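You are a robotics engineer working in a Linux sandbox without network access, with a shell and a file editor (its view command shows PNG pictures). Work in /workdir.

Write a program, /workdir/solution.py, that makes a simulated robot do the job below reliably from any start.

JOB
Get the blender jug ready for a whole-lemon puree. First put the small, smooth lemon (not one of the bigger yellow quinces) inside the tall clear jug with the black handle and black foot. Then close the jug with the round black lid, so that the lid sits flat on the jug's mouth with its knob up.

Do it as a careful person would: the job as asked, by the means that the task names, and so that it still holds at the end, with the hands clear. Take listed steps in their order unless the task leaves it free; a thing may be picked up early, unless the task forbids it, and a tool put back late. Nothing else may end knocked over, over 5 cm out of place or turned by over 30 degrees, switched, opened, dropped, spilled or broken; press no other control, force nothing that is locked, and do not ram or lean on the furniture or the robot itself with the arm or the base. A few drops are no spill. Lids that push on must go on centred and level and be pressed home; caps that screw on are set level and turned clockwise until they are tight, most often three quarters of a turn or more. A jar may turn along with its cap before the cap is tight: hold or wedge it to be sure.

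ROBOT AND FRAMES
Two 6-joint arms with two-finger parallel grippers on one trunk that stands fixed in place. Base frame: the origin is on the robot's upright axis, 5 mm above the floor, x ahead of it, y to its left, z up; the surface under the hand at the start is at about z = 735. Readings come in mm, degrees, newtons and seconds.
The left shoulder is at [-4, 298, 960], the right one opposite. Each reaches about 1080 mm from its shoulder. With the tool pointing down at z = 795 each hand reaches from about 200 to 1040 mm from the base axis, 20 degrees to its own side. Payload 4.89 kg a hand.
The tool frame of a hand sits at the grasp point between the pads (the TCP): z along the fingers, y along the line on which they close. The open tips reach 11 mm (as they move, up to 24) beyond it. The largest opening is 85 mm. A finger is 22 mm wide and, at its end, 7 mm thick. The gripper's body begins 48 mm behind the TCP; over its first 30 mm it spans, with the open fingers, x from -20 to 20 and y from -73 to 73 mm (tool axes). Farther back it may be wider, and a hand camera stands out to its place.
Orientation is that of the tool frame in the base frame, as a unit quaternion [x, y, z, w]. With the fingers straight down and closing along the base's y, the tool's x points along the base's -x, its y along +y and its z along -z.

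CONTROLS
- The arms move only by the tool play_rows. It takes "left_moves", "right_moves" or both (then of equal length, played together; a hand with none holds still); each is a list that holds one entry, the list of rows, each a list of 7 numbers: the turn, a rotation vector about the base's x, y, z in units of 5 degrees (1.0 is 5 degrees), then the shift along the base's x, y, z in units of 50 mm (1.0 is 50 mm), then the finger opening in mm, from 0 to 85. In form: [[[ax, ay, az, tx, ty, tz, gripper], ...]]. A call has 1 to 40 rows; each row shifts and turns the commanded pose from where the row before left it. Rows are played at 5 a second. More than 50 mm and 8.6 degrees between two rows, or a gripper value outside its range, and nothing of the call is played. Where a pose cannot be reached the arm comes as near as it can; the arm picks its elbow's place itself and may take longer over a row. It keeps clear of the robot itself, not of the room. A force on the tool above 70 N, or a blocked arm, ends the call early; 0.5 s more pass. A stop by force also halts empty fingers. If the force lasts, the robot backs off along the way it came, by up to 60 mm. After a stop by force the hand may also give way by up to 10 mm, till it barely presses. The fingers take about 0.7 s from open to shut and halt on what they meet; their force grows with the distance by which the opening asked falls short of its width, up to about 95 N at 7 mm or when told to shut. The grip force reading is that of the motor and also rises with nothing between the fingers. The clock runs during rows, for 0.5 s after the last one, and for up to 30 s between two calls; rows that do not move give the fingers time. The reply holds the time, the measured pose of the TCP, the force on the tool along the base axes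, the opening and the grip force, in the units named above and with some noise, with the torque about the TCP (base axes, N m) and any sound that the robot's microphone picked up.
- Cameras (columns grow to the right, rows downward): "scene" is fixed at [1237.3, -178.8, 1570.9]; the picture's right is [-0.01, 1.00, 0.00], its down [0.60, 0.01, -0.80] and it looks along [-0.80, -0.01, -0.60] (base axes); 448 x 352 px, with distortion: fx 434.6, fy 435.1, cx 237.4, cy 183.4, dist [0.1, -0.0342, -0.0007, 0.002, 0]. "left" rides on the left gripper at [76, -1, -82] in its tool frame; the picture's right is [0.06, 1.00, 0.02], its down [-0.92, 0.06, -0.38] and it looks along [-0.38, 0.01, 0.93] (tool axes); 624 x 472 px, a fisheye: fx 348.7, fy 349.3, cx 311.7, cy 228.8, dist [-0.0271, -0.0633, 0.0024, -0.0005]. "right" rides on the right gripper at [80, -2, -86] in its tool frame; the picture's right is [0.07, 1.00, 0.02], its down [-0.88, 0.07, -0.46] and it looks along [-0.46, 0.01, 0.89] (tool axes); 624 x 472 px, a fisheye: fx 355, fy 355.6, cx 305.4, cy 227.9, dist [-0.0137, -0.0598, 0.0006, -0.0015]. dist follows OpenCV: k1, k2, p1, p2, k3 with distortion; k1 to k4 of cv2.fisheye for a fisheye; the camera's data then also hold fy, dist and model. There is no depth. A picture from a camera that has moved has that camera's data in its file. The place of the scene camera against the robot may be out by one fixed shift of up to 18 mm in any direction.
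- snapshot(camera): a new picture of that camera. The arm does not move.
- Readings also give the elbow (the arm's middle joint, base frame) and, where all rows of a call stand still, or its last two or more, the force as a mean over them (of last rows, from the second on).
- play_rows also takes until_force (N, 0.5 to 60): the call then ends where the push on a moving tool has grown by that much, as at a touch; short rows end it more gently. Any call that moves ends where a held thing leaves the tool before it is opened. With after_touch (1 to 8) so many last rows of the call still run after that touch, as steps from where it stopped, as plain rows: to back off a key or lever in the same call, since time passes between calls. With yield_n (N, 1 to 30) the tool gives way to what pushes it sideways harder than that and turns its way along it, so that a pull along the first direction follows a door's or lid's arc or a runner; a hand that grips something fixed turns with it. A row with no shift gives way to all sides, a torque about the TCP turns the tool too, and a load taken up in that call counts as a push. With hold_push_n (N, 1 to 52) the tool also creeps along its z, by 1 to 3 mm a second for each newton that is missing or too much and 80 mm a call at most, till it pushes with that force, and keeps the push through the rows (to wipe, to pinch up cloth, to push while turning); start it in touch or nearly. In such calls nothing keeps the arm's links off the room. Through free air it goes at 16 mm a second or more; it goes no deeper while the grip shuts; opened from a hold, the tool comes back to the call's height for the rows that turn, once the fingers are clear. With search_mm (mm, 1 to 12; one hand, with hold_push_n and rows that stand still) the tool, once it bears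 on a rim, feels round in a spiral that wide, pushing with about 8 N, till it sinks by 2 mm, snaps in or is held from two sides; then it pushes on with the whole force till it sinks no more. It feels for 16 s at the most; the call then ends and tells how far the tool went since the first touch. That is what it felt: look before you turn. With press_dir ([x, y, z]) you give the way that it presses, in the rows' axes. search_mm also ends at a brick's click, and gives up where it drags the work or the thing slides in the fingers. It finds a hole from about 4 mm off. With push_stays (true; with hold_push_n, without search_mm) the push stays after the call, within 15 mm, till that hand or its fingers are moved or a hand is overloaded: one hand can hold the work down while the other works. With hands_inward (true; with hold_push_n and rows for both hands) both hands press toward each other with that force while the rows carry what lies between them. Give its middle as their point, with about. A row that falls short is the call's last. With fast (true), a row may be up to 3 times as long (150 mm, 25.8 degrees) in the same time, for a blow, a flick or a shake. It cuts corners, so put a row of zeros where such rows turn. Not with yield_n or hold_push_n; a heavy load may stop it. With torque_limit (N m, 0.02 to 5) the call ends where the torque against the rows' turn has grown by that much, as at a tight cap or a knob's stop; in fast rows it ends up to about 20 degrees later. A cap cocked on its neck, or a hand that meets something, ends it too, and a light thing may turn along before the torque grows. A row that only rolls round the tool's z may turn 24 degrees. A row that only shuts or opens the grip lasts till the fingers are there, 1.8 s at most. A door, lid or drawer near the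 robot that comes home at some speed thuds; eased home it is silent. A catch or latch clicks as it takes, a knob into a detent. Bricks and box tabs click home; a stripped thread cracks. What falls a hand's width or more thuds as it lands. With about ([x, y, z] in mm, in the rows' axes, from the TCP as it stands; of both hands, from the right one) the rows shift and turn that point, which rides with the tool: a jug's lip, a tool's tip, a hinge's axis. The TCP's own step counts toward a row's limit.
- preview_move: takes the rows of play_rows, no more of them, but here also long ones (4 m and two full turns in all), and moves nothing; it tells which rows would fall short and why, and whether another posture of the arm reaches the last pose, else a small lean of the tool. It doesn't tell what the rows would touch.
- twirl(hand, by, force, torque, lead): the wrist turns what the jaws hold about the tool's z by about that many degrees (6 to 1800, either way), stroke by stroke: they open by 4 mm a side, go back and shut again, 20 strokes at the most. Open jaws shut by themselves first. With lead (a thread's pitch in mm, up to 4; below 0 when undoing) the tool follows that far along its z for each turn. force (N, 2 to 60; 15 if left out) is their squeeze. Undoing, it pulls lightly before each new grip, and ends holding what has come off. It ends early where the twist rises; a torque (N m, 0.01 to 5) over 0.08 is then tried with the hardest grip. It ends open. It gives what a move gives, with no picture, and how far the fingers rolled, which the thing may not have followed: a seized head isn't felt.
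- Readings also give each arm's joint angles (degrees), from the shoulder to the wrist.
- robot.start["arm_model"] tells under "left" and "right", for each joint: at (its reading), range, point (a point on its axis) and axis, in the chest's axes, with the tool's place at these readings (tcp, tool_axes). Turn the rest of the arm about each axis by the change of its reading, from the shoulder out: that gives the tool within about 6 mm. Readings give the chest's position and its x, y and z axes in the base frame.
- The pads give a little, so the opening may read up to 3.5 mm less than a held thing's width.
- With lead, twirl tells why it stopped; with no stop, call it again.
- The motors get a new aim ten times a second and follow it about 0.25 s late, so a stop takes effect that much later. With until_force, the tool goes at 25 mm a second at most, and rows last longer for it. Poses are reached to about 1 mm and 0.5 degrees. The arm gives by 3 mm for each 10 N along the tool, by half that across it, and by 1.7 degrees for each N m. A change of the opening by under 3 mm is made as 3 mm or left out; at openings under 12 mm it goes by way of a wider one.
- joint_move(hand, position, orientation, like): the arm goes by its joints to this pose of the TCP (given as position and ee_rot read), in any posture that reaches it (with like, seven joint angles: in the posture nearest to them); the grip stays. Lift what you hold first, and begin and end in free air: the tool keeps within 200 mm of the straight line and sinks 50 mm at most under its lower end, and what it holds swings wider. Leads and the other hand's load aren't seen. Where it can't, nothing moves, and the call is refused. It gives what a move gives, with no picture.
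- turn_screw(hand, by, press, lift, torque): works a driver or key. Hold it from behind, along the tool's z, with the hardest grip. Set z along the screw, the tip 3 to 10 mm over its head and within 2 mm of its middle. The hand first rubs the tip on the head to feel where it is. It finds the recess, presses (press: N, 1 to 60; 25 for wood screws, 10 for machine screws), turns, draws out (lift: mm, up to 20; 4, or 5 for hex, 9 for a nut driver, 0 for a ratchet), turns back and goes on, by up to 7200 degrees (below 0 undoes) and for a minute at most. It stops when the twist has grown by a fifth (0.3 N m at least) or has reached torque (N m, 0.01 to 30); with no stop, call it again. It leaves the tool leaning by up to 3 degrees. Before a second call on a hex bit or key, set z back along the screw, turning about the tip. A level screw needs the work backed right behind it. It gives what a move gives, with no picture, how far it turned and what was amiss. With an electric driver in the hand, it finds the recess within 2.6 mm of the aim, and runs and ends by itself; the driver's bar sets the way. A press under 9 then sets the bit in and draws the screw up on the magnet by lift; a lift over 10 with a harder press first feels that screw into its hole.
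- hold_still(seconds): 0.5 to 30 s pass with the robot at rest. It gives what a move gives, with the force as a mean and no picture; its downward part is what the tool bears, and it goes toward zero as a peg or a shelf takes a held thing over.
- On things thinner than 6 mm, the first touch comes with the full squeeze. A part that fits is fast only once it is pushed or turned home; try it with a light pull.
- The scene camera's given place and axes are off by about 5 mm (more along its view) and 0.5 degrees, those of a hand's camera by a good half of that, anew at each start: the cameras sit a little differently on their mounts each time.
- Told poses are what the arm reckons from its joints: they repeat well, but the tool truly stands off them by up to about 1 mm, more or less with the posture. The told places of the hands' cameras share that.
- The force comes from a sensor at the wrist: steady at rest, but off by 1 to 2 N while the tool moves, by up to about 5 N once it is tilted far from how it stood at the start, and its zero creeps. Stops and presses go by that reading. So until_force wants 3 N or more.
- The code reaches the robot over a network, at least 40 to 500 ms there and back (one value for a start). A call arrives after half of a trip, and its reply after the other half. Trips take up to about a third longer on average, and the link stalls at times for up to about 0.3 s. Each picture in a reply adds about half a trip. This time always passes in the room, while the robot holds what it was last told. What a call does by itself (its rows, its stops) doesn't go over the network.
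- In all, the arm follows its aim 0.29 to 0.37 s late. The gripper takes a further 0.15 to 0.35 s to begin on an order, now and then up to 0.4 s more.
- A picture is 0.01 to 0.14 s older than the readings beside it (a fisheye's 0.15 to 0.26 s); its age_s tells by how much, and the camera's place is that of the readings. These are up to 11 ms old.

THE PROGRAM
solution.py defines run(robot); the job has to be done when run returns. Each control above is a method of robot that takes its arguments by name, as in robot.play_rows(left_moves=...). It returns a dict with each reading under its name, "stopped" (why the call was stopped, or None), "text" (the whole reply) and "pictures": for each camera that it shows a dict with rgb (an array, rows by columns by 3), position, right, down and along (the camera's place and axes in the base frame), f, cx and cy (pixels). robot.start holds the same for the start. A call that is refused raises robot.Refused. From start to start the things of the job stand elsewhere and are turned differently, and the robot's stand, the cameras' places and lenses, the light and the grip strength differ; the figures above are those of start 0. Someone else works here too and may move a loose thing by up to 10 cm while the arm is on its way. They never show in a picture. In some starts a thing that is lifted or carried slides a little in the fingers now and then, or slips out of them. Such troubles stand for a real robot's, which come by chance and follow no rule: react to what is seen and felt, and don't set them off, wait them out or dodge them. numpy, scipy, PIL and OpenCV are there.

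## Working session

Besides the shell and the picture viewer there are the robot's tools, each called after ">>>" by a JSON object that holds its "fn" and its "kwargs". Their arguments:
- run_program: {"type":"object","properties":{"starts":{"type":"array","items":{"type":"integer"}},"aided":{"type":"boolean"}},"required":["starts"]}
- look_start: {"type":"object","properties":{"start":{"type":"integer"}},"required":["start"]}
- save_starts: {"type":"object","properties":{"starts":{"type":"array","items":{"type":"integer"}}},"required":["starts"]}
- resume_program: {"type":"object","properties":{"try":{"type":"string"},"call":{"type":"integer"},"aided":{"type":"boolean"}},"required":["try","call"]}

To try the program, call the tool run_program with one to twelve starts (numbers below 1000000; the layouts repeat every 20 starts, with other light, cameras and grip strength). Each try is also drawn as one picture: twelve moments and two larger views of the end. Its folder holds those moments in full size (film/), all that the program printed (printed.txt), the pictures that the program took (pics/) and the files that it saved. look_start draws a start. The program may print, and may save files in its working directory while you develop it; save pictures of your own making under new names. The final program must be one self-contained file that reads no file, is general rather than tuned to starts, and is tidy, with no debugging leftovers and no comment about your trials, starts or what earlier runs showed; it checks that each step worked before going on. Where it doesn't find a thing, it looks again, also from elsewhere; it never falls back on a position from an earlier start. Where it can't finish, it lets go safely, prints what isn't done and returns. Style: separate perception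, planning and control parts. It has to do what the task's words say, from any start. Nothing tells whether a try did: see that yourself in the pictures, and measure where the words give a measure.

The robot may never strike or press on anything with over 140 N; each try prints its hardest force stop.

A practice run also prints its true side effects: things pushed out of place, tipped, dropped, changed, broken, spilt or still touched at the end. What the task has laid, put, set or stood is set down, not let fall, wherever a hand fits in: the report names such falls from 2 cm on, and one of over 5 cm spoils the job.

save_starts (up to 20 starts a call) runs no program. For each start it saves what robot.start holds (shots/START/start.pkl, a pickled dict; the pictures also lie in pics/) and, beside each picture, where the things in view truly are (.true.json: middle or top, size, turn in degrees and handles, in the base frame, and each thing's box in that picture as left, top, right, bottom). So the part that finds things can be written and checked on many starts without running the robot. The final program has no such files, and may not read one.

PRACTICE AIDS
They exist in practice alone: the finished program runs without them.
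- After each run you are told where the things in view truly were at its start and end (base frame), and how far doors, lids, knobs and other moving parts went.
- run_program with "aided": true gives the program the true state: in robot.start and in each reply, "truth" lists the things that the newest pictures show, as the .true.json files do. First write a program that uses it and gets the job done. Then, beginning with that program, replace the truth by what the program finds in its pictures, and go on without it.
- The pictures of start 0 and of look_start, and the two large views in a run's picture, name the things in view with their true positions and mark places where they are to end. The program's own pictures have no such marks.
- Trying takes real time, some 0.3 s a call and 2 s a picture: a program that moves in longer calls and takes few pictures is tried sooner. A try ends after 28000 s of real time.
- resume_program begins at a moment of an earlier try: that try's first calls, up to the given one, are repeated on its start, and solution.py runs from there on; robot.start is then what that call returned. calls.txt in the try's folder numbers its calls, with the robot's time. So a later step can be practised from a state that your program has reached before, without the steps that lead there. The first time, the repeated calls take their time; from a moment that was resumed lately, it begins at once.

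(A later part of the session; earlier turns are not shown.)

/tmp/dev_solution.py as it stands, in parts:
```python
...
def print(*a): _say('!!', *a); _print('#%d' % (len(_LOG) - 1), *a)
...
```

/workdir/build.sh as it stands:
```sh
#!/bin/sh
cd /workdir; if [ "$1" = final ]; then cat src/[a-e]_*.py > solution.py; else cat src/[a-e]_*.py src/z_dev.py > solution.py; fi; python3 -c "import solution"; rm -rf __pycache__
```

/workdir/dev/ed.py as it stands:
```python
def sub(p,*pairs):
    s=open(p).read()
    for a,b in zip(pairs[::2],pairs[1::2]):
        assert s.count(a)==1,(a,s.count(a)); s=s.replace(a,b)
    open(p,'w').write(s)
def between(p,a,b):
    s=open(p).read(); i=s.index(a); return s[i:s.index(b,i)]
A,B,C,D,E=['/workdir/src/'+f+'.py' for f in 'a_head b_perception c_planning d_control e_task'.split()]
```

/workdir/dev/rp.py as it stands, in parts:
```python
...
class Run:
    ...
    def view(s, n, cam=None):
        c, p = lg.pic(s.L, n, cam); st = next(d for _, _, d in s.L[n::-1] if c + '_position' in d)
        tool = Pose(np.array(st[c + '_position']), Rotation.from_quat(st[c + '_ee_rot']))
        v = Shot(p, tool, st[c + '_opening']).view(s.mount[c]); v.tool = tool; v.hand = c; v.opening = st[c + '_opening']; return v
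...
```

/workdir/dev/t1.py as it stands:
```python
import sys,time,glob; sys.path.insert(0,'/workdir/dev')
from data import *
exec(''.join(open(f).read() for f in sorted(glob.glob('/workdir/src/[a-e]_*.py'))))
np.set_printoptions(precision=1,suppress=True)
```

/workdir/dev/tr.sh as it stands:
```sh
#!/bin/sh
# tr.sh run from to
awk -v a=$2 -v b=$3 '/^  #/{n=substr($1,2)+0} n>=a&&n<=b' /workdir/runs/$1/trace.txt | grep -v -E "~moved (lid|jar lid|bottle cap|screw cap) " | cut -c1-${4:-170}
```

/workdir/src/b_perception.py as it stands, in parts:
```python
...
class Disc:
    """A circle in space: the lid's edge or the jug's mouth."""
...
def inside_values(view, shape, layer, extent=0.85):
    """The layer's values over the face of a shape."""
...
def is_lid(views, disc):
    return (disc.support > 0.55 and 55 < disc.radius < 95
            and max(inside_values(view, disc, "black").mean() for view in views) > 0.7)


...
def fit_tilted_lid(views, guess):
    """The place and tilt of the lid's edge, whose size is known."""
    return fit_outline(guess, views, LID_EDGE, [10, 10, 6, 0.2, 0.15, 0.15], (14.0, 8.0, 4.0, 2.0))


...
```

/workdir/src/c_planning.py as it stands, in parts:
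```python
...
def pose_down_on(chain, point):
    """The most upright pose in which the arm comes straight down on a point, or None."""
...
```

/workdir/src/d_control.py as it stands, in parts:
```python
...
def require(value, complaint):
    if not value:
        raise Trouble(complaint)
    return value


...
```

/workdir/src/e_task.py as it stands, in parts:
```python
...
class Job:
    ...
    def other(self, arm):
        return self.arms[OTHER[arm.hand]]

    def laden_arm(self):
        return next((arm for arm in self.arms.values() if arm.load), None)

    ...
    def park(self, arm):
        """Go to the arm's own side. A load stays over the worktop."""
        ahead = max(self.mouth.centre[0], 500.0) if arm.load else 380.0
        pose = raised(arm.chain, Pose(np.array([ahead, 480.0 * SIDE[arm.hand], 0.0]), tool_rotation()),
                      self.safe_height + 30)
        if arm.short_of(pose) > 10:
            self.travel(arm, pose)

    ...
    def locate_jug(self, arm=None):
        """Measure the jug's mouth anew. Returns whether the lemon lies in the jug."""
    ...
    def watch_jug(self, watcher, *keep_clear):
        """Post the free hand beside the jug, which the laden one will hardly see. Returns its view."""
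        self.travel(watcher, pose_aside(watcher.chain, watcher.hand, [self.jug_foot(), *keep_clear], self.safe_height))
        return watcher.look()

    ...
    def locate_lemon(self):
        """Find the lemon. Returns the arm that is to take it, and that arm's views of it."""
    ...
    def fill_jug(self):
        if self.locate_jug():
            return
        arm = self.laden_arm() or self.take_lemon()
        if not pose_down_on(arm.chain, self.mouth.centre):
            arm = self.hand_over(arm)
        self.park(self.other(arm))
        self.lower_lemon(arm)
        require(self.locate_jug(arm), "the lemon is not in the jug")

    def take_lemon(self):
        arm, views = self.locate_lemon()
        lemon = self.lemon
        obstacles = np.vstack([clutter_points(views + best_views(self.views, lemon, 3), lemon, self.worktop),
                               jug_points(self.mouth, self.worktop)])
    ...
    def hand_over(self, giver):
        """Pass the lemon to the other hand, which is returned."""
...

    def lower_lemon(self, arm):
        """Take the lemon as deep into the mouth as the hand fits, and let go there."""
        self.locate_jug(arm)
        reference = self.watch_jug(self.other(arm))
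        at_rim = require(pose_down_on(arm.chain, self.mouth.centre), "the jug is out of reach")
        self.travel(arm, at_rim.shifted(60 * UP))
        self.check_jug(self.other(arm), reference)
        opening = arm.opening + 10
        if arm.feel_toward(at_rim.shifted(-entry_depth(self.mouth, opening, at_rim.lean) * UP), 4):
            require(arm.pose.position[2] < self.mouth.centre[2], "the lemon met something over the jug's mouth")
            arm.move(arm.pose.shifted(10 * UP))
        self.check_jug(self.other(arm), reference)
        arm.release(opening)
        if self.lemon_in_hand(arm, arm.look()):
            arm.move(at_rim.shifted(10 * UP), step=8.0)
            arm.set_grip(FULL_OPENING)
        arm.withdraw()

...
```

```bash
cd /workdir/dev && cat > s3.py <<'E'
from rp import *
import glob,re
rows=[]
for d in sorted(glob.glob('../runs/0[124]*/trace.txt')):
    run=d.split('/')[-2]
    if run<'018': continue
    r=Run(run); n=0
    for l in r.trace:
        if l.startswith('  #'): n=int(l.split()[0][1:])
        elif l.startswith('track_disc') and any(r.L[k][0]=='play_rows' and list(r.L[k][1].values())[0][0][0][6]==0 for k in (n+1,n+2)):
            c=np.array(l.split('[')[1].split(']')[0].split(),float); R_=float(re.search(r' r([\d.]+)',l).group(1))
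            v=r.view(n); t=time.time(); f=fit_tilted_lid([v],Disc(c,R_)); ok=is_lid([v],f); t=time.time()-t
            rows.append((f.support,run,n,inside_values(v,f,'black').mean(),f.tilt,np.linalg.norm(f.centre-c),f.centre-c,t))
print(len(rows),np.mean([x[-1] for x in rows]))
for k,s in ((0,1),(3,1),(4,-1),(5,-1)):
    for x in sorted(rows,key=lambda x:s*x[k])[:4]: print('%.2f %s %d black %.2f tilt %.1f d %.1f %s %.2f'%x)
    print()
E
python s3.py
```

```text
57 0.09249392726965118
0.83 044_start1050 97 black 0.99 tilt 1.2 d 2.7 [-1.8  1.3  1.5] 0.09
0.98 018_start37 104 black 0.99 tilt 1.2 d 3.0 [-2.2  1.8  0.9] 0.10
0.99 044_start1021 97 black 0.99 tilt 1.2 d 0.7 [-0.5  0.4  0.2] 0.10
1.00 018_start40 83 black 0.92 tilt 0.7 d 1.7 [-0.9  1.3  0.7] 0.09

1.00 041_start2 65 black 0.85 tilt 0.3 d 2.2 [-1.   1.3  1.5] 0.09
1.00 046_start25 65 black 0.88 tilt 1.1 d 1.9 [-1.1  1.1  1. ] 0.09
1.00 041_start2 106 black 0.89 tilt 0.4 d 1.2 [-0.5  0.7  0.8] 0.09
1.00 041_start2 178 black 0.89 tilt 0.3 d 2.3 [-1.   0.8  1.9] 0.09

1.00 046_start1021 149 black 0.99 tilt 1.2 d 1.3 [-0.7  0.3  1. ] 0.10
0.98 018_start37 104 black 0.99 tilt 1.2 d 3.0 [-2.2  1.8  0.9] 0.10
0.83 044_start1050 97 black 0.99 tilt 1.2 d 2.7 [-1.8  1.3  1.5] 0.09
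1.00 046_start1021 117 black 0.99 tilt 1.2 d 1.4 [-1.   0.4  0.9] 0.10

1.00 019_start81 163 black 0.99 tilt 0.8 d 4.6 [-3.   1.1  3.3] 0.09
1.00 041_start1056 130 black 0.96 tilt 0.9 d 3.2 [-2.1  1.   2.2] 0.10
0.98 018_start37 104 black 0.99 tilt 1.2 d 3.0 [-2.2  1.8  0.9] 0.10
1.00 019_start121 110 black 1.00 tilt 0.4 d 2.9 [-1.9  1.2  1.8] 0.09
```

>>> {"fn": "run_program", "kwargs": {"starts": [221,1021,42,53,205,1050], "aided": true}}

```text
start 221: the program ran to its end; ended at 289 s after 129 calls; force stops 0; side effects: none; picture: runs/051_start221/film.png
truly, at the start (base frame, mm): lemon middle [983.0, -331.0, 759.0], turned -93.0 degrees; blender jug middle [904.0, 205.0, 834.0], turned 178.0 degrees; blender lid middle [668.0, 297.0, 748.0], turned 174.0 degrees; soap dispenser pump middle [704.0, 492.0, 882.0], slid to -0.0 (shut 0.0, open 13.0); jar lid middle [672.0, 41.0, 845.0], turned -157.0 degrees
truly, at the end (base frame, mm): lemon middle [919.0, 228.0, 787.0], turned 106.0 degrees; blender jug middle [903.0, 206.0, 834.0], turned 178.0 degrees; blender lid middle [932.0, 205.0, 949.0], turned 174.0 degrees; soap dispenser pump middle [704.0, 492.0, 882.0], slid to -0.0 (shut 0.0, open 13.0)
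truly, parts that move: soap dispenser pump slides from 0 (shut) to 13 (open) mm: -0 at the start, -0 to -0 on the way, -0 at the end; lid safety pin slides from 0 (shut) to 5 (open) mm: -0 at the start, -0 to 3.9 on the way, 3.9 at the end; spray button slides from 0 (shut) to 5 (open) mm: -0 at the start, -0 to -0 on the way, -0 at the end
#72 Trouble: the lid has moved.
#129 Done: the lemon is in the jug and the lid sits flat on its mouth.
cpu 35

start 1021: the program ran to its end; ended at 224 s after 98 calls; force stops 0; side effects: none; picture: runs/051_start1021/film.png
truly, at the start (base frame, mm): lemon middle [983.0, -331.0, 759.0], turned -93.0 degrees; blender jug middle [904.0, 205.0, 834.0], turned 178.0 degrees; blender lid middle [668.0, 297.0, 748.0], turned 174.0 degrees; soap dispenser pump middle [704.0, 492.0, 882.0], slid to -0.0 (shut 0.0, open 13.0)
truly, at the end (base frame, mm): lemon middle [954.0, 215.0, 788.0], turned 150.0 degrees; blender jug middle [904.0, 205.0, 834.0], turned 178.0 degrees; blender lid middle [930.0, 203.0, 949.0], turned 177.0 degrees; soap dispenser pump middle [704.0, 492.0, 882.0], slid to -0.0 (shut 0.0, open 13.0)
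truly, parts that move: soap dispenser pump slides from 0 (shut) to 13 (open) mm: -0 at the start, -0 to -0 on the way, -0 at the end; lid safety pin slides from 0 (shut) to 5 (open) mm: -0 at the start, -0 to 3.9 on the way, 3.9 at the end; spray button slides from 0 (shut) to 5 (open) mm: -0 at the start, -0 to -0 on the way, -0 at the end
#98 Done: the lemon is in the jug and the lid sits flat on its mouth.
cpu 27

start 42: the program ran to its end; ended at 188 s after 87 calls; force stops 0; side effects: none; picture: runs/051_start42/film.png
truly, at the start (base frame, mm): lemon middle [723.0, -491.0, 785.0], turned -94.0 degrees; blender jug middle [528.0, 10.0, 862.0], turned 173.0 degrees; blender lid middle [411.0, 326.0, 774.0], turned -61.0 degrees; pink rose middle [406.0, -326.0, 828.0], turned -94.0 degrees; evening primrose flower middle [435.0, -363.0, 826.0], turned -92.0 degrees; red rose middle [385.0, -362.0, 831.0], turned -94.0 degrees; mint sprig middle [473.0, -358.0, 794.0], turned -95.0 degrees; short yarrow sprig middle [399.0, -351.0, 791.0], turned -94.0 degrees; thyme sprig middle [490.0, -394.0, 790.0], turned -93.0 degrees; clover sprig middle [401.0, -369.0, 785.0], turned -94.0 degrees; lemon balm sprig middle [465.0, -396.0, 800.0], turned -93.0 degrees; pink yarrow sprig middle [382.0, -410.0, 792.0], turned -94.0 degrees; rosemary sprig middle [452.0, -424.0, 793.0], turned -92.0 degrees; white yarrow sprig middle [401.0, -429.0, 802.0], turned -91.0 degrees; rosebud sprig middle [448.0, -428.0, 801.0], turned -91.0 degrees; patterned bowl middle [432.0, -389.0, 781.0], turned -94.0 degrees
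truly, at the end (base frame, mm): lemon middle [572.0, 25.0, 816.0], turned -37.0 degrees; blender jug middle [528.0, 10.0, 862.0], turned 173.0 degrees; blender lid middle [554.0, 7.0, 979.0], turned -85.0 degrees; open primrose flower middle [390.0, -511.0, 845.0], turned -94.0 degrees; mixing beaker middle [386.0, -506.0, 844.0], turned -156.0 degrees; peppermint sprig middle [378.0, -503.0, 832.0], turned -94.0 degrees; red rose middle [385.0, -362.0, 831.0], turned -94.0 degrees; evening primrose flower middle [435.0, -363.0, 826.0], turned -92.0 degrees; pink rose middle [406.0, -326.0, 828.0], turned -94.0 degrees; mortar middle [433.0, 514.0, 799.0], turned -102.0 degrees; white yarrow sprig middle [401.0, -429.0, 802.0], turned -91.0 degrees; bunch of leaves middle [386.0, -506.0, 783.0], turned -94.0 degrees; pink yarrow sprig middle [382.0, -410.0, 792.0], turned -94.0 degrees; marigold sprig middle [428.0, -427.0, 798.0], turned -92.0 degrees; rosebud sprig middle [448.0, -428.0, 801.0], turned -91.0 degrees; lemon balm sprig middle [465.0, -396.0, 800.0], turned -93.0 degrees
truly, parts that move: body lotion pump bottle pump slides from 0 (shut) to 13 (open) mm: -0 at the start, -0 to -0 on the way, -0 at the end; lid safety pin slides from 0 (shut) to 5 (open) mm: -0 at the start, -0 to -0 on the way, -0 at the end
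#87 Done: the lemon is in the jug and the lid sits flat on its mouth.
cpu 26

start 53: the program ran to its end; ended at 295 s after 123 calls; force stops 0; side effects: none; picture: runs/051_start53/film.png
truly, at the start (base frame, mm): lemon middle [796.0, -267.0, 760.0], turned -85.0 degrees; blender jug middle [466.0, 159.0, 827.0], turned -145.0 degrees; blender lid middle [452.0, 343.0, 750.0], turned -9.0 degrees; jar lid middle [648.0, 276.0, 851.0], turned -86.0 degrees; screw cap middle [703.0, 155.0, 867.0], turned 167.0 degrees; jam jar middle [648.0, 276.0, 792.0], turned -86.0 degrees
truly, at the end (base frame, mm): lemon middle [502.0, 156.0, 785.0], turned 19.0 degrees; blender jug middle [466.0, 159.0, 827.0], turned -145.0 degrees; blender lid middle [485.0, 171.0, 929.0], turned -53.0 degrees; wooden spoon middle [572.0, -622.0, 888.0], turned 33.0 degrees; mortar middle [417.0, 550.0, 778.0], turned -77.0 degrees; open primrose flower middle [513.0, -329.0, 813.0], turned -85.0 degrees; mixing beaker middle [509.0, -325.0, 812.0], turned -147.0 degrees; peppermint sprig middle [502.0, -323.0, 801.0], turned -85.0 degrees; wide cooking pot middle [596.0, -596.0, 838.0], turned -85.0 degrees; jar lid middle [378.0, 673.0, 778.0], turned -69.0 degrees; salve jar middle [378.0, 673.0, 756.0], turned -69.0 degrees; lid middle [483.0, 742.0, 806.0], turned -56.0 degrees; jar lid middle [648.0, 276.0, 851.0], turned -86.0 degrees; left heat knob middle [497.0, -679.0, 759.0], turned to 0.0 degrees (shut 0.0, open 130.0); pestle middle [599.0, 539.0, 751.0], turned -91.0 degrees; red rose middle [489.0, -202.0, 802.0], turned -85.0 degrees
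truly, parts that move: lid safety pin slides from 0 (shut) to 5 (open) mm: -0 at the start, -0 to -0 on the way, -0 at the end; left heat knob turns from 0 (shut) to 130 (open) degrees: 0 at the start, 0 to 0 on the way, 0 at the end; spray button slides from 0 (shut) to 5 (open) mm: -0 at the start, -0 to -0 on the way, -0 at the end; dial turns from 0 (shut) to 355 (open) degrees: 0 at the start, 0 to 0 on the way, 0 at the end
#66 Trouble: the lid is not to be seen between the fingers.
#123 Done: the lemon is in the jug and the lid sits flat on its mouth.
cpu 33

start 205: the program ran to its end; ended at 162 s after 87 calls; force stops 0; side effects: none; picture: runs/051_start205/film.png
truly, at the start (base frame, mm): lemon middle [781.0, -448.0, 767.0], turned -91.0 degrees; blender jug middle [541.0, 14.0, 844.0], turned -91.0 degrees; blender lid middle [467.0, 221.0, 756.0], turned 57.0 degrees; pink rose middle [460.0, -298.0, 810.0], turned -91.0 degrees; evening primrose flower middle [490.0, -333.0, 807.0], turned -89.0 degrees; mallow flower middle [520.0, -319.0, 795.0], turned -90.0 degrees; red rose middle [440.0, -335.0, 812.0], turned -91.0 degrees; mint sprig middle [528.0, -327.0, 776.0], turned -93.0 degrees; short yarrow sprig middle [454.0, -323.0, 773.0], turned -91.0 degrees; clover sprig middle [457.0, -341.0, 766.0], turned -91.0 degrees; thyme sprig middle [546.0, -362.0, 771.0], turned -90.0 degrees; wilted primrose flower middle [493.0, -403.0, 789.0], turned -101.0 degrees; lemon balm sprig middle [521.0, -366.0, 782.0], turned -90.0 degrees; pink yarrow sprig middle [440.0, -383.0, 774.0], turned -91.0 degrees; rose petal middle [539.0, -251.0, 742.0], turned -91.0 degrees; white yarrow sprig middle [459.0, -400.0, 783.0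], turned -89.0 degrees
truly, at the end (base frame, mm): lemon middle [535.0, 66.0, 796.0], turned -1.0 degrees; blender jug middle [541.0, 14.0, 844.0], turned -91.0 degrees; blender lid middle [541.0, 40.0, 960.0], turned 49.0 degrees; open primrose flower middle [451.0, -482.0, 827.0], turned -91.0 degrees; peppermint sprig middle [439.0, -474.0, 813.0], turned -91.0 degrees; mixing beaker middle [447.0, -478.0, 826.0], turned -154.0 degrees; red rose middle [440.0, -335.0, 812.0], turned -91.0 degrees; mortar middle [459.0, 524.0, 780.0], turned -59.0 degrees; evening primrose flower middle [490.0, -333.0, 807.0], turned -89.0 degrees; pink rose middle [460.0, -298.0, 810.0], turned -91.0 degrees; white yarrow sprig middle [459.0, -400.0, 783.0], turned -89.0 degrees; pink yarrow sprig middle [440.0, -383.0, 774.0], turned -91.0 degrees; marigold sprig middle [485.0, -398.0, 780.0], turned -90.0 degrees; rosebud sprig middle [505.0, -397.0, 782.0], turned -88.0 degrees; mallow flower middle [520.0, -319.0, 795.0], turned -90.0 degrees; rosemary sprig middle [509.0, -393.0, 774.0], turned -90.0 degrees
truly, parts that move: lid safety pin slides from 0 (shut) to 5 (open) mm: -0 at the start, -0 to -0 on the way, -0 at the end; spray button slides from 0 (shut) to 5 (open) mm: -0 at the start, -0 to -0 on the way, -0 at the end
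#87 Done: the lemon is in the jug and the lid sits flat on its mouth.
cpu 26

start 1050: the program ran to its end; ended at 185 s after 87 calls; force stops 0; side effects: none; picture: runs/051_start1050/film.png
truly, at the start (base frame, mm): lemon middle [745.0, -430.0, 749.0], turned -93.0 degrees; blender jug middle [576.0, 24.0, 817.0], turned -161.0 degrees; blender lid middle [491.0, 212.0, 739.0], turned 178.0 degrees; screw cap middle [643.0, 277.0, 852.0], turned 1.0 degrees; stock bottle middle [643.0, 277.0, 790.0], turned 1.0 degrees; measuring jug middle [752.0, 238.0, 792.0], turned 118.0 degrees; evening primrose flower middle [489.0, -323.0, 785.0], turned -91.0 degrees; pink rose middle [464.0, -290.0, 788.0], turned -93.0 degrees; mallow flower middle [516.0, -309.0, 774.0], turned -92.0 degrees; red rose middle [446.0, -322.0, 791.0], turned -93.0 degrees; open primrose flower middle [452.0, -453.0, 802.0], turned -93.0 degrees; wilted primrose flower middle [490.0, -384.0, 769.0], turned -104.0 degrees; lemon balm sprig middle [516.0, -351.0, 762.0], turned -92.0 degrees; thyme sprig middle [538.0, -349.0, 754.0], turned -92.0 degrees; mint sprig middle [523.0, -318.0, 758.0], turned -94.0 degrees; mixing beaker middle [448.0, -449.0, 801.0], turned -155.0 degrees
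truly, at the end (base frame, mm): lemon middle [614.0, 12.0, 776.0], turned 42.0 degrees; blender jug middle [577.0, 23.0, 817.0], turned -161.0 degrees; blender lid middle [598.0, 31.0, 920.0], turned 173.0 degrees; open primrose flower middle [452.0, -453.0, 802.0], turned -93.0 degrees; mixing beaker middle [448.0, -449.0, 801.0], turned -155.0 degrees; peppermint sprig middle [441.0, -446.0, 790.0], turned -93.0 degrees; jar lid middle [456.0, 545.0, 766.0], turned -131.0 degrees; mortar middle [475.0, 429.0, 768.0], turned -57.0 degrees; lid middle [555.0, 530.0, 794.0], turned -35.0 degrees; wooden spoon middle [470.0, -755.0, 877.0], turned 26.0 degrees; red rose middle [446.0, -322.0, 791.0], turned -93.0 degrees; evening primrose flower middle [489.0, -323.0, 785.0], turned -91.0 degrees; white yarrow sprig middle [461.0, -381.0, 764.0], turned -91.0 degrees; pink rose middle [464.0, -290.0, 788.0], turned -93.0 degrees; pink yarrow sprig middle [444.0, -365.0, 755.0], turned -93.0 degrees; marigold sprig middle [484.0, -379.0, 761.0], turned -91.0 degrees
truly, parts that move: lid safety pin slides from 0 (shut) to 5 (open) mm: -0 at the start, -0 to -0 on the way, -0 at the end; spray button slides from 0 (shut) to 5 (open) mm: -0 at the start, -0 to -0 on the way, -0 at the end; dial turns from 0 (shut) to 355 (open) degrees: 0 at the start, 0 to 0 on the way, 0 at the end
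#87 Done: the lemon is in the jug and the lid sits flat on its mouth.
cpu 24
```

```bash
cd /workdir/dev; python s1.py 'blender lid' | grep ^051; python s1.py lemon | grep ^051; ./tr.sh 051_start221 69 74;  ./tr.sh 051_start53 60 67; ./tr.sh 051_start42 59 82
```

```text
051_start1021 | #78 o54.1 z27.8 1 2 2 END 19s
051_start1050 | #67 o48.6 z27.3 1 1 1 END 18s
051_start205 | #67 o54.9 z26.3 1 0 0 END 16s
051_start221 | #110 o54.0 z28.0 1 1 1 END 18s
051_start42 | #67 o54.9 z26.3 1 4 4 END 19s
051_start53 | #105 o48.0 z27.1 0 1 1 END 22s
051_start1021 | #26 o57.1 z7.5 1 1 3 3 END 28s | #39 o61.2 z9.7 2 2 2 2 2 END 32s
051_start1050 | #26 o52.5 z8.0 0 1 0 1 1 1 1 END 30s
051_start205 | #26 o58.3 z6.9 2 2 3 4 4 4 5 END 26s
051_start221 | #26 o58.0 z9.4 1 1 1 1 END 28s | #39 o61.9 z8.1 1 2 2 3 3 END 32s
051_start42 | #26 o58.5 z10.0 3 3 4 3 3 END 31s
051_start53 | #27 o50.8 z5.2 1 2 1 1 1 2 2 END 34s
  #69 snap right
plan_lid_grasp <[666.8 297.8 769.8] cam 170 from 175 lean 13>
  #70 l [ 934.9  240.8 1094.3] F [0.7, 0.2, -0.1] o 72 71.3 0.1   
     ~moved blender lid [ 52. -36.   0.] 0
  #71 l [664.4 297.4 820. ] F [0.8, 0.2, -0.1] o 72 71.3 0.1   
  #72 snap left
track_disc <[661.1 312.3 747.8] r76.2 s0.06 t1.7 err lid [-58.9  51.3  -0.2]>
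!! Trouble: the lid has moved.
  #73 l [664.5 297.4 820. ] F [0.9, 0.5, -0.1] o 85 85.1 0.1   
  #74 r [ 848.2 -120.2 1139.7] F [1.0, -0.7, 0.2] o 85 85.1 0.1   
  #60 l [ 535.5  181.7 1062.6] F [-0.2, -0.2, -0.1] o 66 66.4 0.1   
  #61 l [450.9 341.9 819.7] F [0.1, 0.4, 0.4] o 66 66.4 0.0   
  #62 snap left
track_disc <[452.8 342.7 749.6] r68.3 s1.00 t0.6 err lid [ 0.8 -0.3 -0.4]>
     ~moved blender lid [73. -7.  0.] 0
  #63 l [452.7 343.3 804.1] F [-0.3, 0.2, 0.6] o 66 66.4 0.0   
  #64 l [452.7 342.6 772.9] F [0.2, -0.4, 0.9] o 66 66.4 0.6 {'until_force': 4} stopped in row 9 (left hand): the force on the tool changed by as much as was asked; the c
  #65 l [452.7 342.4 776.8] F [-0.1, 0.1, -0.2] o 66 66.4 0.0   
  #66 snap left
fit_tilted_lid <[450.2 336.7 750.2] r68.3 s0.05 t7.7 err lid [-75.8   0.7   0.2]>
!! Trouble: the lid is not to be seen between the fingers.
  #67 l [452.5 343.6 804.9] F [-0.3, 0.0, -0.3] o 66 66.4 0.1   
  #59 l [ 605.6    9.5 1129.4] F [-0.7, -1.2, 0.5] o 74 74.4 0.1   
  #60 l [407.9 326.7 844.6] F [-0.1, -0.9, 0.7] o 74 74.4 0.1   
  #61 snap left
track_disc <[411.3 325.8 772. ] r78.5 s1.00 t0.9 err lid [ 0.3 -0.2 -2. ]>
  #62 l [411.  324.5 829.2] F [-0.2, -1.1, 0.2] o 74 74.4 0.1   
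  #63 l [410.9 324.9 794.3] F [0.2, -0.9, 2.0] o 74 74.4 0.4 {'until_force': 4} stopped in row 10 (left hand): the force on the tool changed by as much as was asked; the 
  #64 l [410.9 325.  799.9] F [-0.3, -0.6, 0.4] o 74 74.4 0.0   
  #65 snap left
fit_tilted_lid <[410.7 325.7 773.8] r78.5 s1.00 t0.4 err lid [-0.3 -0.3 -0.2]>
  #66 l [410.9 325.  799.9] F [0.3, -0.6, 0.0] o 56 56.4 0.0   
  #67 l [410.8 325.  800.3] F [0.1, -0.6, -0.1] o 0 54.9 69.1   
  #68 l [411.  324.9 829.3] F [-0.5, -0.2, -1.2] o 0 54.9 69.3   
  #69 snap left
fit_tilted_lid <[410.8 325.1 802.1] r78.5 s1.00 t0.4 err lid [-0.2  0.1  0.1]>
  #70 l [ 555.3    8.2 1040. ] F [-0.4, -0.1, -0.5] o 0 53.7 63.7   
  #71 snap right
looks_unchanged True
  #72 snap left
fit_tilted_lid <[ 555.3    8.2 1009.5] r78.5 s1.00 t0.4 err lid [ 0.3  0.2 -0.5]>
  #73 l [ 555.1    8.6 1029.7] F [0.1, -0.6, -0.8] o 0 53.7 64.2   
  #74 l [ 554.4    8.  1009.5] F [0.7, -1.0, 2.2] o 0 53.7 63.6 {'until_force': 5} stopped in row 6 (left hand): the force on the tool changed by as much as was asked; th
  #75 l [ 554.5    7.8 1009.1] F [0.1, -1.2, 19.0] o 0 53.7 63.3 {'hold_push_n': 20, 'press_dir': [0, 0, -1]}  
  #76 l [ 554.2    8.  1009.1] F [1.2, -1.6, 7.2] o 0 53.7 63.6   
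  #77 l [ 554.1    8.1 1009.2] F [-0.1, -1.4, 0.9] o 74 74.4 0.0   
  #78 l [ 554.7    8.7 1026.2] F [-0.2, -0.7, 0.1] o 74 74.4 0.0   
  #79 l [ 555.4    8.3 1029.1] F [-0.1, -0.3, 0.1] o 74 74.4 0.1   
  #80 l [ 525.7  -26.4 1129.7] F [0.2, -0.3, 0.2] o 74 74.4 0.1   
  #81 snap left
  #82 l [ 583.3   42.8 1129.6] F [-0.2, -0.8, 0.6] o 74 74.4 0.1   
```

```bash
cd /workdir/dev && cat > e_tmp.py <<'E'
from ed import *
sub(E,'''        arm = self.laden_arm() or self.take_lemon()
        if not pose_down_on(arm.chain, self.mouth.centre):
            arm = self.hand_over(arm)
        self.park(self.other(arm))
        self.lower_lemon(arm)
        require(self.locate_jug(arm), "the lemon is not in the jug")

    def take_lemon(self):
        arm, views = self.locate_lemon()
        lemon = self.lemon
''','''        arm, reference = self.laden_arm(), None
        if not arm:
            arm, views = self.locate_lemon()
            if pose_down_on(arm.chain, self.mouth.centre):
                reference = self.aim_at_jug(arm, self.lemon.centre)
            self.take_lemon(arm, views)
        if not pose_down_on(arm.chain, self.mouth.centre):
            arm, reference = self.hand_over(arm), None
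        self.lower_lemon(arm, reference or self.aim_at_jug(arm))
        require(self.locate_jug(arm), "the lemon is not in the jug")

    def aim_at_jug(self, arm, *keep_clear):
        """Measure the jug with the hand that is to fill it. Returns the other hand's view of the jug."""
        self.park(self.other(arm))
        self.locate_jug(arm)
        return self.watch_jug(self.other(arm), *keep_clear)

    def take_lemon(self, arm, views):
        lemon = self.lemon
''','''    def lower_lemon(self, arm):
        """Take the lemon as deep into the mouth as the hand fits, and let go there."""
        self.locate_jug(arm)
        reference = self.watch_jug(self.other(arm))
''','''    def lower_lemon(self, arm, reference):
        """Take the lemon as deep into the mouth as the hand fits, and let go there."""
''')
E
python e_tmp.py && cd .. && ./build.sh
```

```text
(no output)
```

>>> {"fn": "run_program", "kwargs": {"starts": [2,213,81,37], "aided": true}}

```text
start 2: the program ran to its end; ended at 327 s after 156 calls; force stops 0; side effects: none; picture: runs/052_start2/film.png
truly, at the start (base frame, mm): lemon middle [723.0, -491.0, 785.0], turned -94.0 degrees; blender jug middle [528.0, 10.0, 862.0], turned 173.0 degrees; blender lid middle [411.0, 326.0, 774.0], turned -61.0 degrees
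truly, at the end (base frame, mm): lemon middle [544.0, 31.0, 814.0], turned -13.0 degrees; blender jug middle [528.0, 10.0, 862.0], turned 173.0 degrees; blender lid middle [555.0, 7.0, 979.0], turned -83.0 degrees; open primrose flower middle [390.0, -511.0, 845.0], turned -94.0 degrees; mixing beaker middle [386.0, -506.0, 844.0], turned -156.0 degrees; peppermint sprig middle [378.0, -503.0, 832.0], turned -94.0 degrees; red rose middle [385.0, -362.0, 831.0], turned -94.0 degrees; evening primrose flower middle [435.0, -363.0, 826.0], turned -92.0 degrees; pink rose middle [406.0, -326.0, 828.0], turned -94.0 degrees; mortar middle [433.0, 514.0, 799.0], turned -102.0 degrees; white yarrow sprig middle [401.0, -429.0, 802.0], turned -91.0 degrees; mallow flower middle [466.0, -348.0, 813.0], turned -94.0 degrees; bunch of leaves middle [386.0, -506.0, 783.0], turned -94.0 degrees; pink yarrow sprig middle [382.0, -410.0, 792.0], turned -94.0 degrees; marigold sprig middle [428.0, -427.0, 798.0], turned -92.0 degrees; rosebud sprig middle [448.0, -428.0, 801.0], turned -91.0 degrees
truly, parts that move: body lotion pump bottle pump slides from 0 (shut) to 13 (open) mm: -0 at the start, -0 to -0 on the way, -0 at the end; lid safety pin slides from 0 (shut) to 5 (open) mm: -0 at the start, -0 to -0 on the way, -0 at the end
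#68 Trouble: the left arm was stopped in row 5 (left hand): the held thing left the tool; the commanded pose is now the measured one.
#70 Trouble: the left hand has lost what it held.
#107 Trouble: the lid is not to be seen between the fingers.
#156 Done: the lemon is in the jug and the lid sits flat on its mouth.
cpu 41

start 213: the program ran to its end; ended at 418 s after 198 calls; force stops 0; side effects: none; picture: runs/052_start213/film.png
truly, at the start (base frame, mm): lemon middle [796.0, -267.0, 760.0], turned -85.0 degrees; blender jug middle [466.0, 159.0, 827.0], turned -145.0 degrees; blender lid middle [452.0, 343.0, 750.0], turned -9.0 degrees; jar lid middle [648.0, 276.0, 851.0], turned -86.0 degrees; screw cap middle [703.0, 155.0, 867.0], turned 167.0 degrees; measuring jug middle [730.0, 368.0, 805.0], turned 171.0 degrees; jam jar middle [648.0, 276.0, 792.0], turned -86.0 degrees
truly, at the end (base frame, mm): lemon middle [464.0, 172.0, 786.0], turned -75.0 degrees; blender jug middle [466.0, 159.0, 827.0], turned -145.0 degrees; blender lid middle [485.0, 172.0, 929.0], turned -28.0 degrees; wooden spoon middle [572.0, -622.0, 888.0], turned 33.0 degrees; mortar middle [417.0, 550.0, 778.0], turned -77.0 degrees; open primrose flower middle [513.0, -329.0, 813.0], turned -85.0 degrees; mixing beaker middle [509.0, -325.0, 812.0], turned -147.0 degrees; peppermint sprig middle [502.0, -323.0, 801.0], turned -85.0 degrees; wide cooking pot middle [596.0, -596.0, 838.0], turned -85.0 degrees; jar lid middle [378.0, 673.0, 778.0], turned -69.0 degrees; salve jar middle [378.0, 673.0, 756.0], turned -69.0 degrees; jar lid middle [648.0, 276.0, 851.0], turned -86.0 degrees; left heat knob middle [497.0, -679.0, 759.0], turned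 to 0.0 degrees (shut 0.0, open 130.0)
truly, parts that move: left heat knob turns from 0 (shut) to 130 (open) degrees: 0 at the start, 0 to 0 on the way, 0 at the end; spray button slides from 0 (shut) to 5 (open) mm: -0 at the start, -0 to -0 on the way, -0 at the end; dial turns from 0 (shut) to 355 (open) degrees: 0 at the start, 0 to 0 on the way, 0 at the end; lid safety pin slides from 0 (shut) to 5 (open) mm: -0 at the start, -0 to -0 on the way, -0 at the end
#38 Trouble: the right hand has lost what it held.
#78 Trouble: something is in the fingers' way.
#141 Trouble: the lid has moved.
#198 Done: the lemon is in the jug and the lid sits flat on its mouth.
cpu 63

start 81: the program ran to its end; ended at 300 s after 148 calls; force stops 0; side effects: none; picture: runs/052_start81/film.png
truly, at the start (base frame, mm): lemon middle [983.0, -331.0, 759.0], turned -93.0 degrees; blender jug middle [904.0, 205.0, 834.0], turned 178.0 degrees; blender lid middle [668.0, 297.0, 748.0], turned 174.0 degrees; red rose middle [651.0, -208.0, 803.0], turned -93.0 degrees; soap dispenser pump middle [704.0, 492.0, 882.0], slid to -0.0 (shut 0.0, open 13.0); pink rose middle [672.0, -172.0, 801.0], turned -93.0 degrees; jar lid middle [672.0, 41.0, 845.0], turned -157.0 degrees; evening primrose flower middle [700.0, -208.0, 798.0], turned -91.0 degrees; open primrose flower middle [657.0, -354.0, 818.0], turned -93.0 degrees; pink yarrow sprig middle [649.0, -255.0, 766.0], turned -93.0 degrees; mallow flower middle [730.0, -194.0, 787.0], turned -93.0 degrees; short yarrow sprig middle [665.0, -197.0, 764.0], turned -93.0 degrees; mixing beaker middle [653.0, -349.0, 817.0], turned -155.0 degrees; white yarrow sprig middle [668.0, -273.0, 775.0], turned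 -91.0 degrees; mint sprig middle [737.0, -204.0, 768.0], turned -95.0 degrees; marigold sprig middle [693.0, -271.0, 772.0], turned -92.0 degrees
truly, at the end (base frame, mm): lemon middle [938.0, 230.0, 789.0], turned -145.0 degrees; blender jug middle [904.0, 205.0, 834.0], turned 178.0 degrees; blender lid middle [930.0, 205.0, 949.0], turned 179.0 degrees; soap dispenser pump middle [704.0, 492.0, 882.0], slid to -0.0 (shut 0.0, open 13.0)
truly, parts that move: soap dispenser pump slides from 0 (shut) to 13 (open) mm: -0 at the start, -0 to -0 on the way, -0 at the end; spray button slides from 0 (shut) to 5 (open) mm: -0 at the start, -0 to -0 on the way, -0 at the end; lid safety pin slides from 0 (shut) to 5 (open) mm: -0 at the start, -0 to 3.9 on the way, 3.9 at the end
#91 Trouble: the lid has moved.
#148 Done: the lemon is in the jug and the lid sits flat on its mouth.
cpu 44

start 37: the program ran to its end; ended at 538 s after 230 calls; force stops 0; side effects: none; picture: runs/052_start37/film.png
truly, at the start (base frame, mm): lemon middle [741.0, -408.0, 799.0], turned -92.0 degrees; blender jug middle [629.0, 70.0, 869.0], turned 175.0 degrees; blender lid middle [556.0, 275.0, 789.0], turned -19.0 degrees; pink rose middle [454.0, -269.0, 840.0], turned -92.0 degrees; red rose middle [436.0, -302.0, 843.0], turned -92.0 degrees; evening primrose flower middle [480.0, -301.0, 836.0], turned -89.0 degrees; short yarrow sprig middle [448.0, -291.0, 805.0], turned -92.0 degrees; clover sprig middle [451.0, -307.0, 799.0], turned -92.0 degrees; mint sprig middle [514.0, -296.0, 808.0], turned -93.0 degrees; bottle cap middle [444.0, -201.0, 780.0], turned -92.0 degrees; pink yarrow sprig middle [435.0, -345.0, 806.0], turned -92.0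 degrees; thyme sprig middle [530.0, -327.0, 805.0], turned -92.0 degrees; lemon balm sprig middle [508.0, -330.0, 813.0], turned -91.0 degrees; white yarrow sprig middle [452.0, -361.0, 814.0], turned -90.0 degrees
truly, at the end (base frame, mm): lemon middle [630.0, 69.0, 825.0], turned -5.0 degrees; blender jug middle [628.0, 70.0, 869.0], turned 175.0 degrees; blender lid middle [653.0, 67.0, 973.0], turned -20.0 degrees; open primrose flower middle [444.0, -434.0, 853.0], turned -92.0 degrees; mixing beaker middle [440.0, -430.0, 852.0], turned -154.0 degrees; peppermint sprig middle [433.0, -427.0, 841.0], turned -92.0 degrees; jar lid middle [601.0, 533.0, 895.0], turned 120.0 degrees; wooden spoon middle [466.0, -741.0, 933.0], turned 26.0 degrees; mortar middle [492.0, 483.0, 817.0], turned -122.0 degrees; red rose middle [436.0, -302.0, 843.0], turned -92.0 degrees; evening primrose flower middle [480.0, -301.0, 836.0], turned -89.0 degrees; white yarrow sprig middle [452.0, -361.0, 814.0], turned -90.0 degrees; pink rose middle [454.0, -269.0, 840.0], turned -92.0 degrees; marigold sprig middle [475.0, -359.0, 812.0], turned -91.0 degrees; wide cooking pot middle [493.0, -717.0, 881.0], turned -92.0 degrees; pink yarrow sprig middle [435.0, -345.0, 806.0], turned -92.0 degrees
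truly, parts that move: lid safety pin slides from 0 (shut) to 5 (open) mm: -0 at the start, -0 to -0 on the way, -0 at the end; spray button slides from 0 (shut) to 5 (open) mm: -0 at the start, -0 to -0 on the way, -0 at the end; dial turns from 0 (shut) to 355 (open) degrees: 0 at the start, 0 to 0 on the way, 0 at the end
#67 Trouble: the lid has moved.
#109 Trouble: the left hand has lost what it held.
#140 Trouble: the left hand has lost what it held.
#182 Trouble: the left hand has lost what it held.
#230 Done: the lemon is in the jug and the lid sits flat on its mouth.
cpu 56
```

```bash
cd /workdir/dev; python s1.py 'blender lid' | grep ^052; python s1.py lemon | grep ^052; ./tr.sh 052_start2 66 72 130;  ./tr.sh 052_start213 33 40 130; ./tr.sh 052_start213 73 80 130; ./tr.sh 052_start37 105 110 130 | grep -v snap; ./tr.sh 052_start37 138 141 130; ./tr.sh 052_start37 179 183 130
```

```text
052_start2 | #67 o54.7 z27.1 END 3s LOST | #137 o54.0 z26.8 1 1 1 END 19s
052_start213 | #179 o48.1 z27.1 1 1 1 END 17s
052_start37 | #105 o49.7 z27.1 0 END 5s LOST | #138 o49.0 z27.3 END 2s LOST | #178 o49.3 z26.9 1 END 5s LOST | #211 o49.3 z27.0 1 1 1 END 21s
052_start81 | #129 o53.9 z28.1 0 1 1 END 16s
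052_start2 | #32 o58.9 z9.1 1 1 END 19s
052_start213 | #33 o51.1 z9.9 1 2 END 5s LOST | #112 o53.6 z8.2 1 1 4 4 END 17s
052_start37 | #38 o52.6 z9.0 0 1 2 2 END 21s
052_start81 | #45 o58.1 z7.9 1 1 3 2 END 26s | #58 o61.9 z7.9 1 1 1 1 1 END 30s
  #66 l [412.  324.4 800.9] F [1.1, -0.6, 0.0] o 56 56.2 0.1   
  #67 l [412.  324.4 801.1] F [1.3, -0.8, -0.5] o 0 54.7 38.4   
  #68 l [411.5 325.2 829.2] F [0.3, -0.9, 0.0] o 0 39.5 2.1  stopped in row 5 (left hand): the held thing left the tool; the comma
!! Trouble: the left arm was stopped in row 5 (left hand): the held thing left the tool; the commanded pose is now the measured on
  #69 l [411.4 323.7 829.4] F [1.0, 0.0, 0.0] o 0 0.0 29.2   
  #70 l [411.4 323.7 829.4] F [0.7, 0.0, 0.2] o 0 0.0 29.2   
!! Trouble: the left hand has lost what it held.
  #71 l [411.3 325.1 830.1] F [0.5, -1.0, 0.2] o 0 0.0 28.8   
  #72 l [411.3 325.1 830.2] F [0.4, -1.0, 0.0] o 85 85.1 0.0   
  #33 r [ 794.  -264.5  769.4] F [-0.7, 0.1, 1.8] o 48 51.1 12.8   
  #34 snap right
  #35 r [ 787.7 -260.4  797.7] F [-0.6, -0.2, -2.7] o 48 51.1 12.3   
  #36 snap right
leaves_came_along False
  #37 r [ 771.7 -248.6  864.7] F [-0.3, 0.1, -1.3] o 48 47.5 0.0  stopped in row 8 (right hand): the held thing left the tool; the
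  #38 r [ 771.8 -248.7  864.5] F [-0.5, 0.2, -1.4] o 45 44.8 0.0   
!! Trouble: the right hand has lost what it held.
  #39 r [ 771.8 -248.8  864.5] F [-0.7, 0.3, -1.3] o 45 44.8 0.0   
  #40 r [ 771.8 -248.8  864.5] F [-0.4, 0.2, -1.3] o 85 84.8 0.0   
  #73 l [ 445.6  483.6 1110.8] F [0.5, 0.2, -0.7] o 85 85.1 0.1   
  #74 snap left
plan_lemon_grasp <[ 771.7 -299.1  765.1] cam 156 from 156 lean 16>
  #75 r [ 478.1  222.8 1065.1] F [-0.2, -0.7, -0.3] o 70 70.7 0.1   
  #76 r [ 746.3 -288.3  861.6] F [0.0, -0.5, -0.8] o 70 70.7 0.1   
  #77 snap right
track_ball <[ 773.1 -300.3  759.5] r28.5 s0.85 err mon [0.1 0.7 1.5]>
     ~moved quince [ 2. -5.  0.] 2
  #78 r [ 764.  -295.   796.3] F [-0.3, -0.6, -1.6] o 70 70.7 0.1 {'until_force': 6} stopped in row 17 (right hand): the force on 
!! Trouble: something is in the fingers' way.
  #79 r [ 745.4 -288.6  861.5] F [-0.4, -0.3, -1.6] o 70 70.7 0.2   
  #80 r [ 745.4 -288.6  861.4] F [-0.1, -0.3, -1.4] o 85 85.1 0.1   
  #105 l [515.5 209.1 816.1] F [0.2, 0.2, 0.6] o 0 49.7 56.7   
  #106 l [515.2 209.1 845.1] F [-0.5, 0.0, -1.2] o 0 49.7 57.4   
fit_tilted_lid <[515.  209.7 819.2] r70.2 s1.00 t0.9 err lid [-1.   0.7  1.2]>
  #108 l [ 514.4  209.  1011.3] F [0.5, -0.4, 0.7] o 0 2.2 1.9  stopped in row 4 (left hand): the held thing left the tool; the co
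  #109 l [ 514.4  208.9 1011.3] F [0.4, -0.2, 0.7] o 0 0.0 44.4   
!! Trouble: the left hand has lost what it held.
  #110 l [ 514.4  209.  1011.3] F [0.4, -0.4, 0.8] o 85 85.3 0.1   
  #138 l [514.5 207.9 816.3] F [0.2, 0.1, 1.0] o 0 49.0 56.4   
  #139 l [514.7 208.2 844.8] F [-0.5, 0.4, 0.7] o 0 38.2 0.0  stopped in row 5 (left hand): the held thing left the tool; the comm
  #140 l [514.7 208.2 844.9] F [-0.3, 0.6, 0.7] o 0 0.0 42.4   
!! Trouble: the left hand has lost what it held.
  #141 l [514.7 208.2 844.9] F [-0.2, 0.3, 0.8] o 0 0.0 42.1   
  #179 l [513.5 205.1 845.6] F [-0.4, 0.2, -1.6] o 0 49.3 55.3   
  #180 snap left
fit_tilted_lid <[513.9 205.4 820. ] r70.1 s1.00 t1.1 err lid [-0.1  0.4  1. ]>
  #181 l [513.4 205.  978.9] F [0.1, 0.1, 0.0] o 0 0.0 20.0  stopped in row 4 (left hand): the held thing left the tool; the comma
  #182 l [513.4 204.9 979.1] F [0.2, 0.0, 0.2] o 0 0.0 46.3   
!! Trouble: the left hand has lost what it held.
  #183 l [513.4 204.9 979.1] F [-0.1, 0.0, 0.2] o 85 85.0 0.0   
```

```bash
cd /workdir && ./build.sh final && cp solution.py v/solution_053.py; python -m pyflakes solution.py 2>&1 | head; awk 'length>120' solution.py; wc -l solution.py
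```

```text
python3.13: No module named pyflakes
1423 solution.py
```

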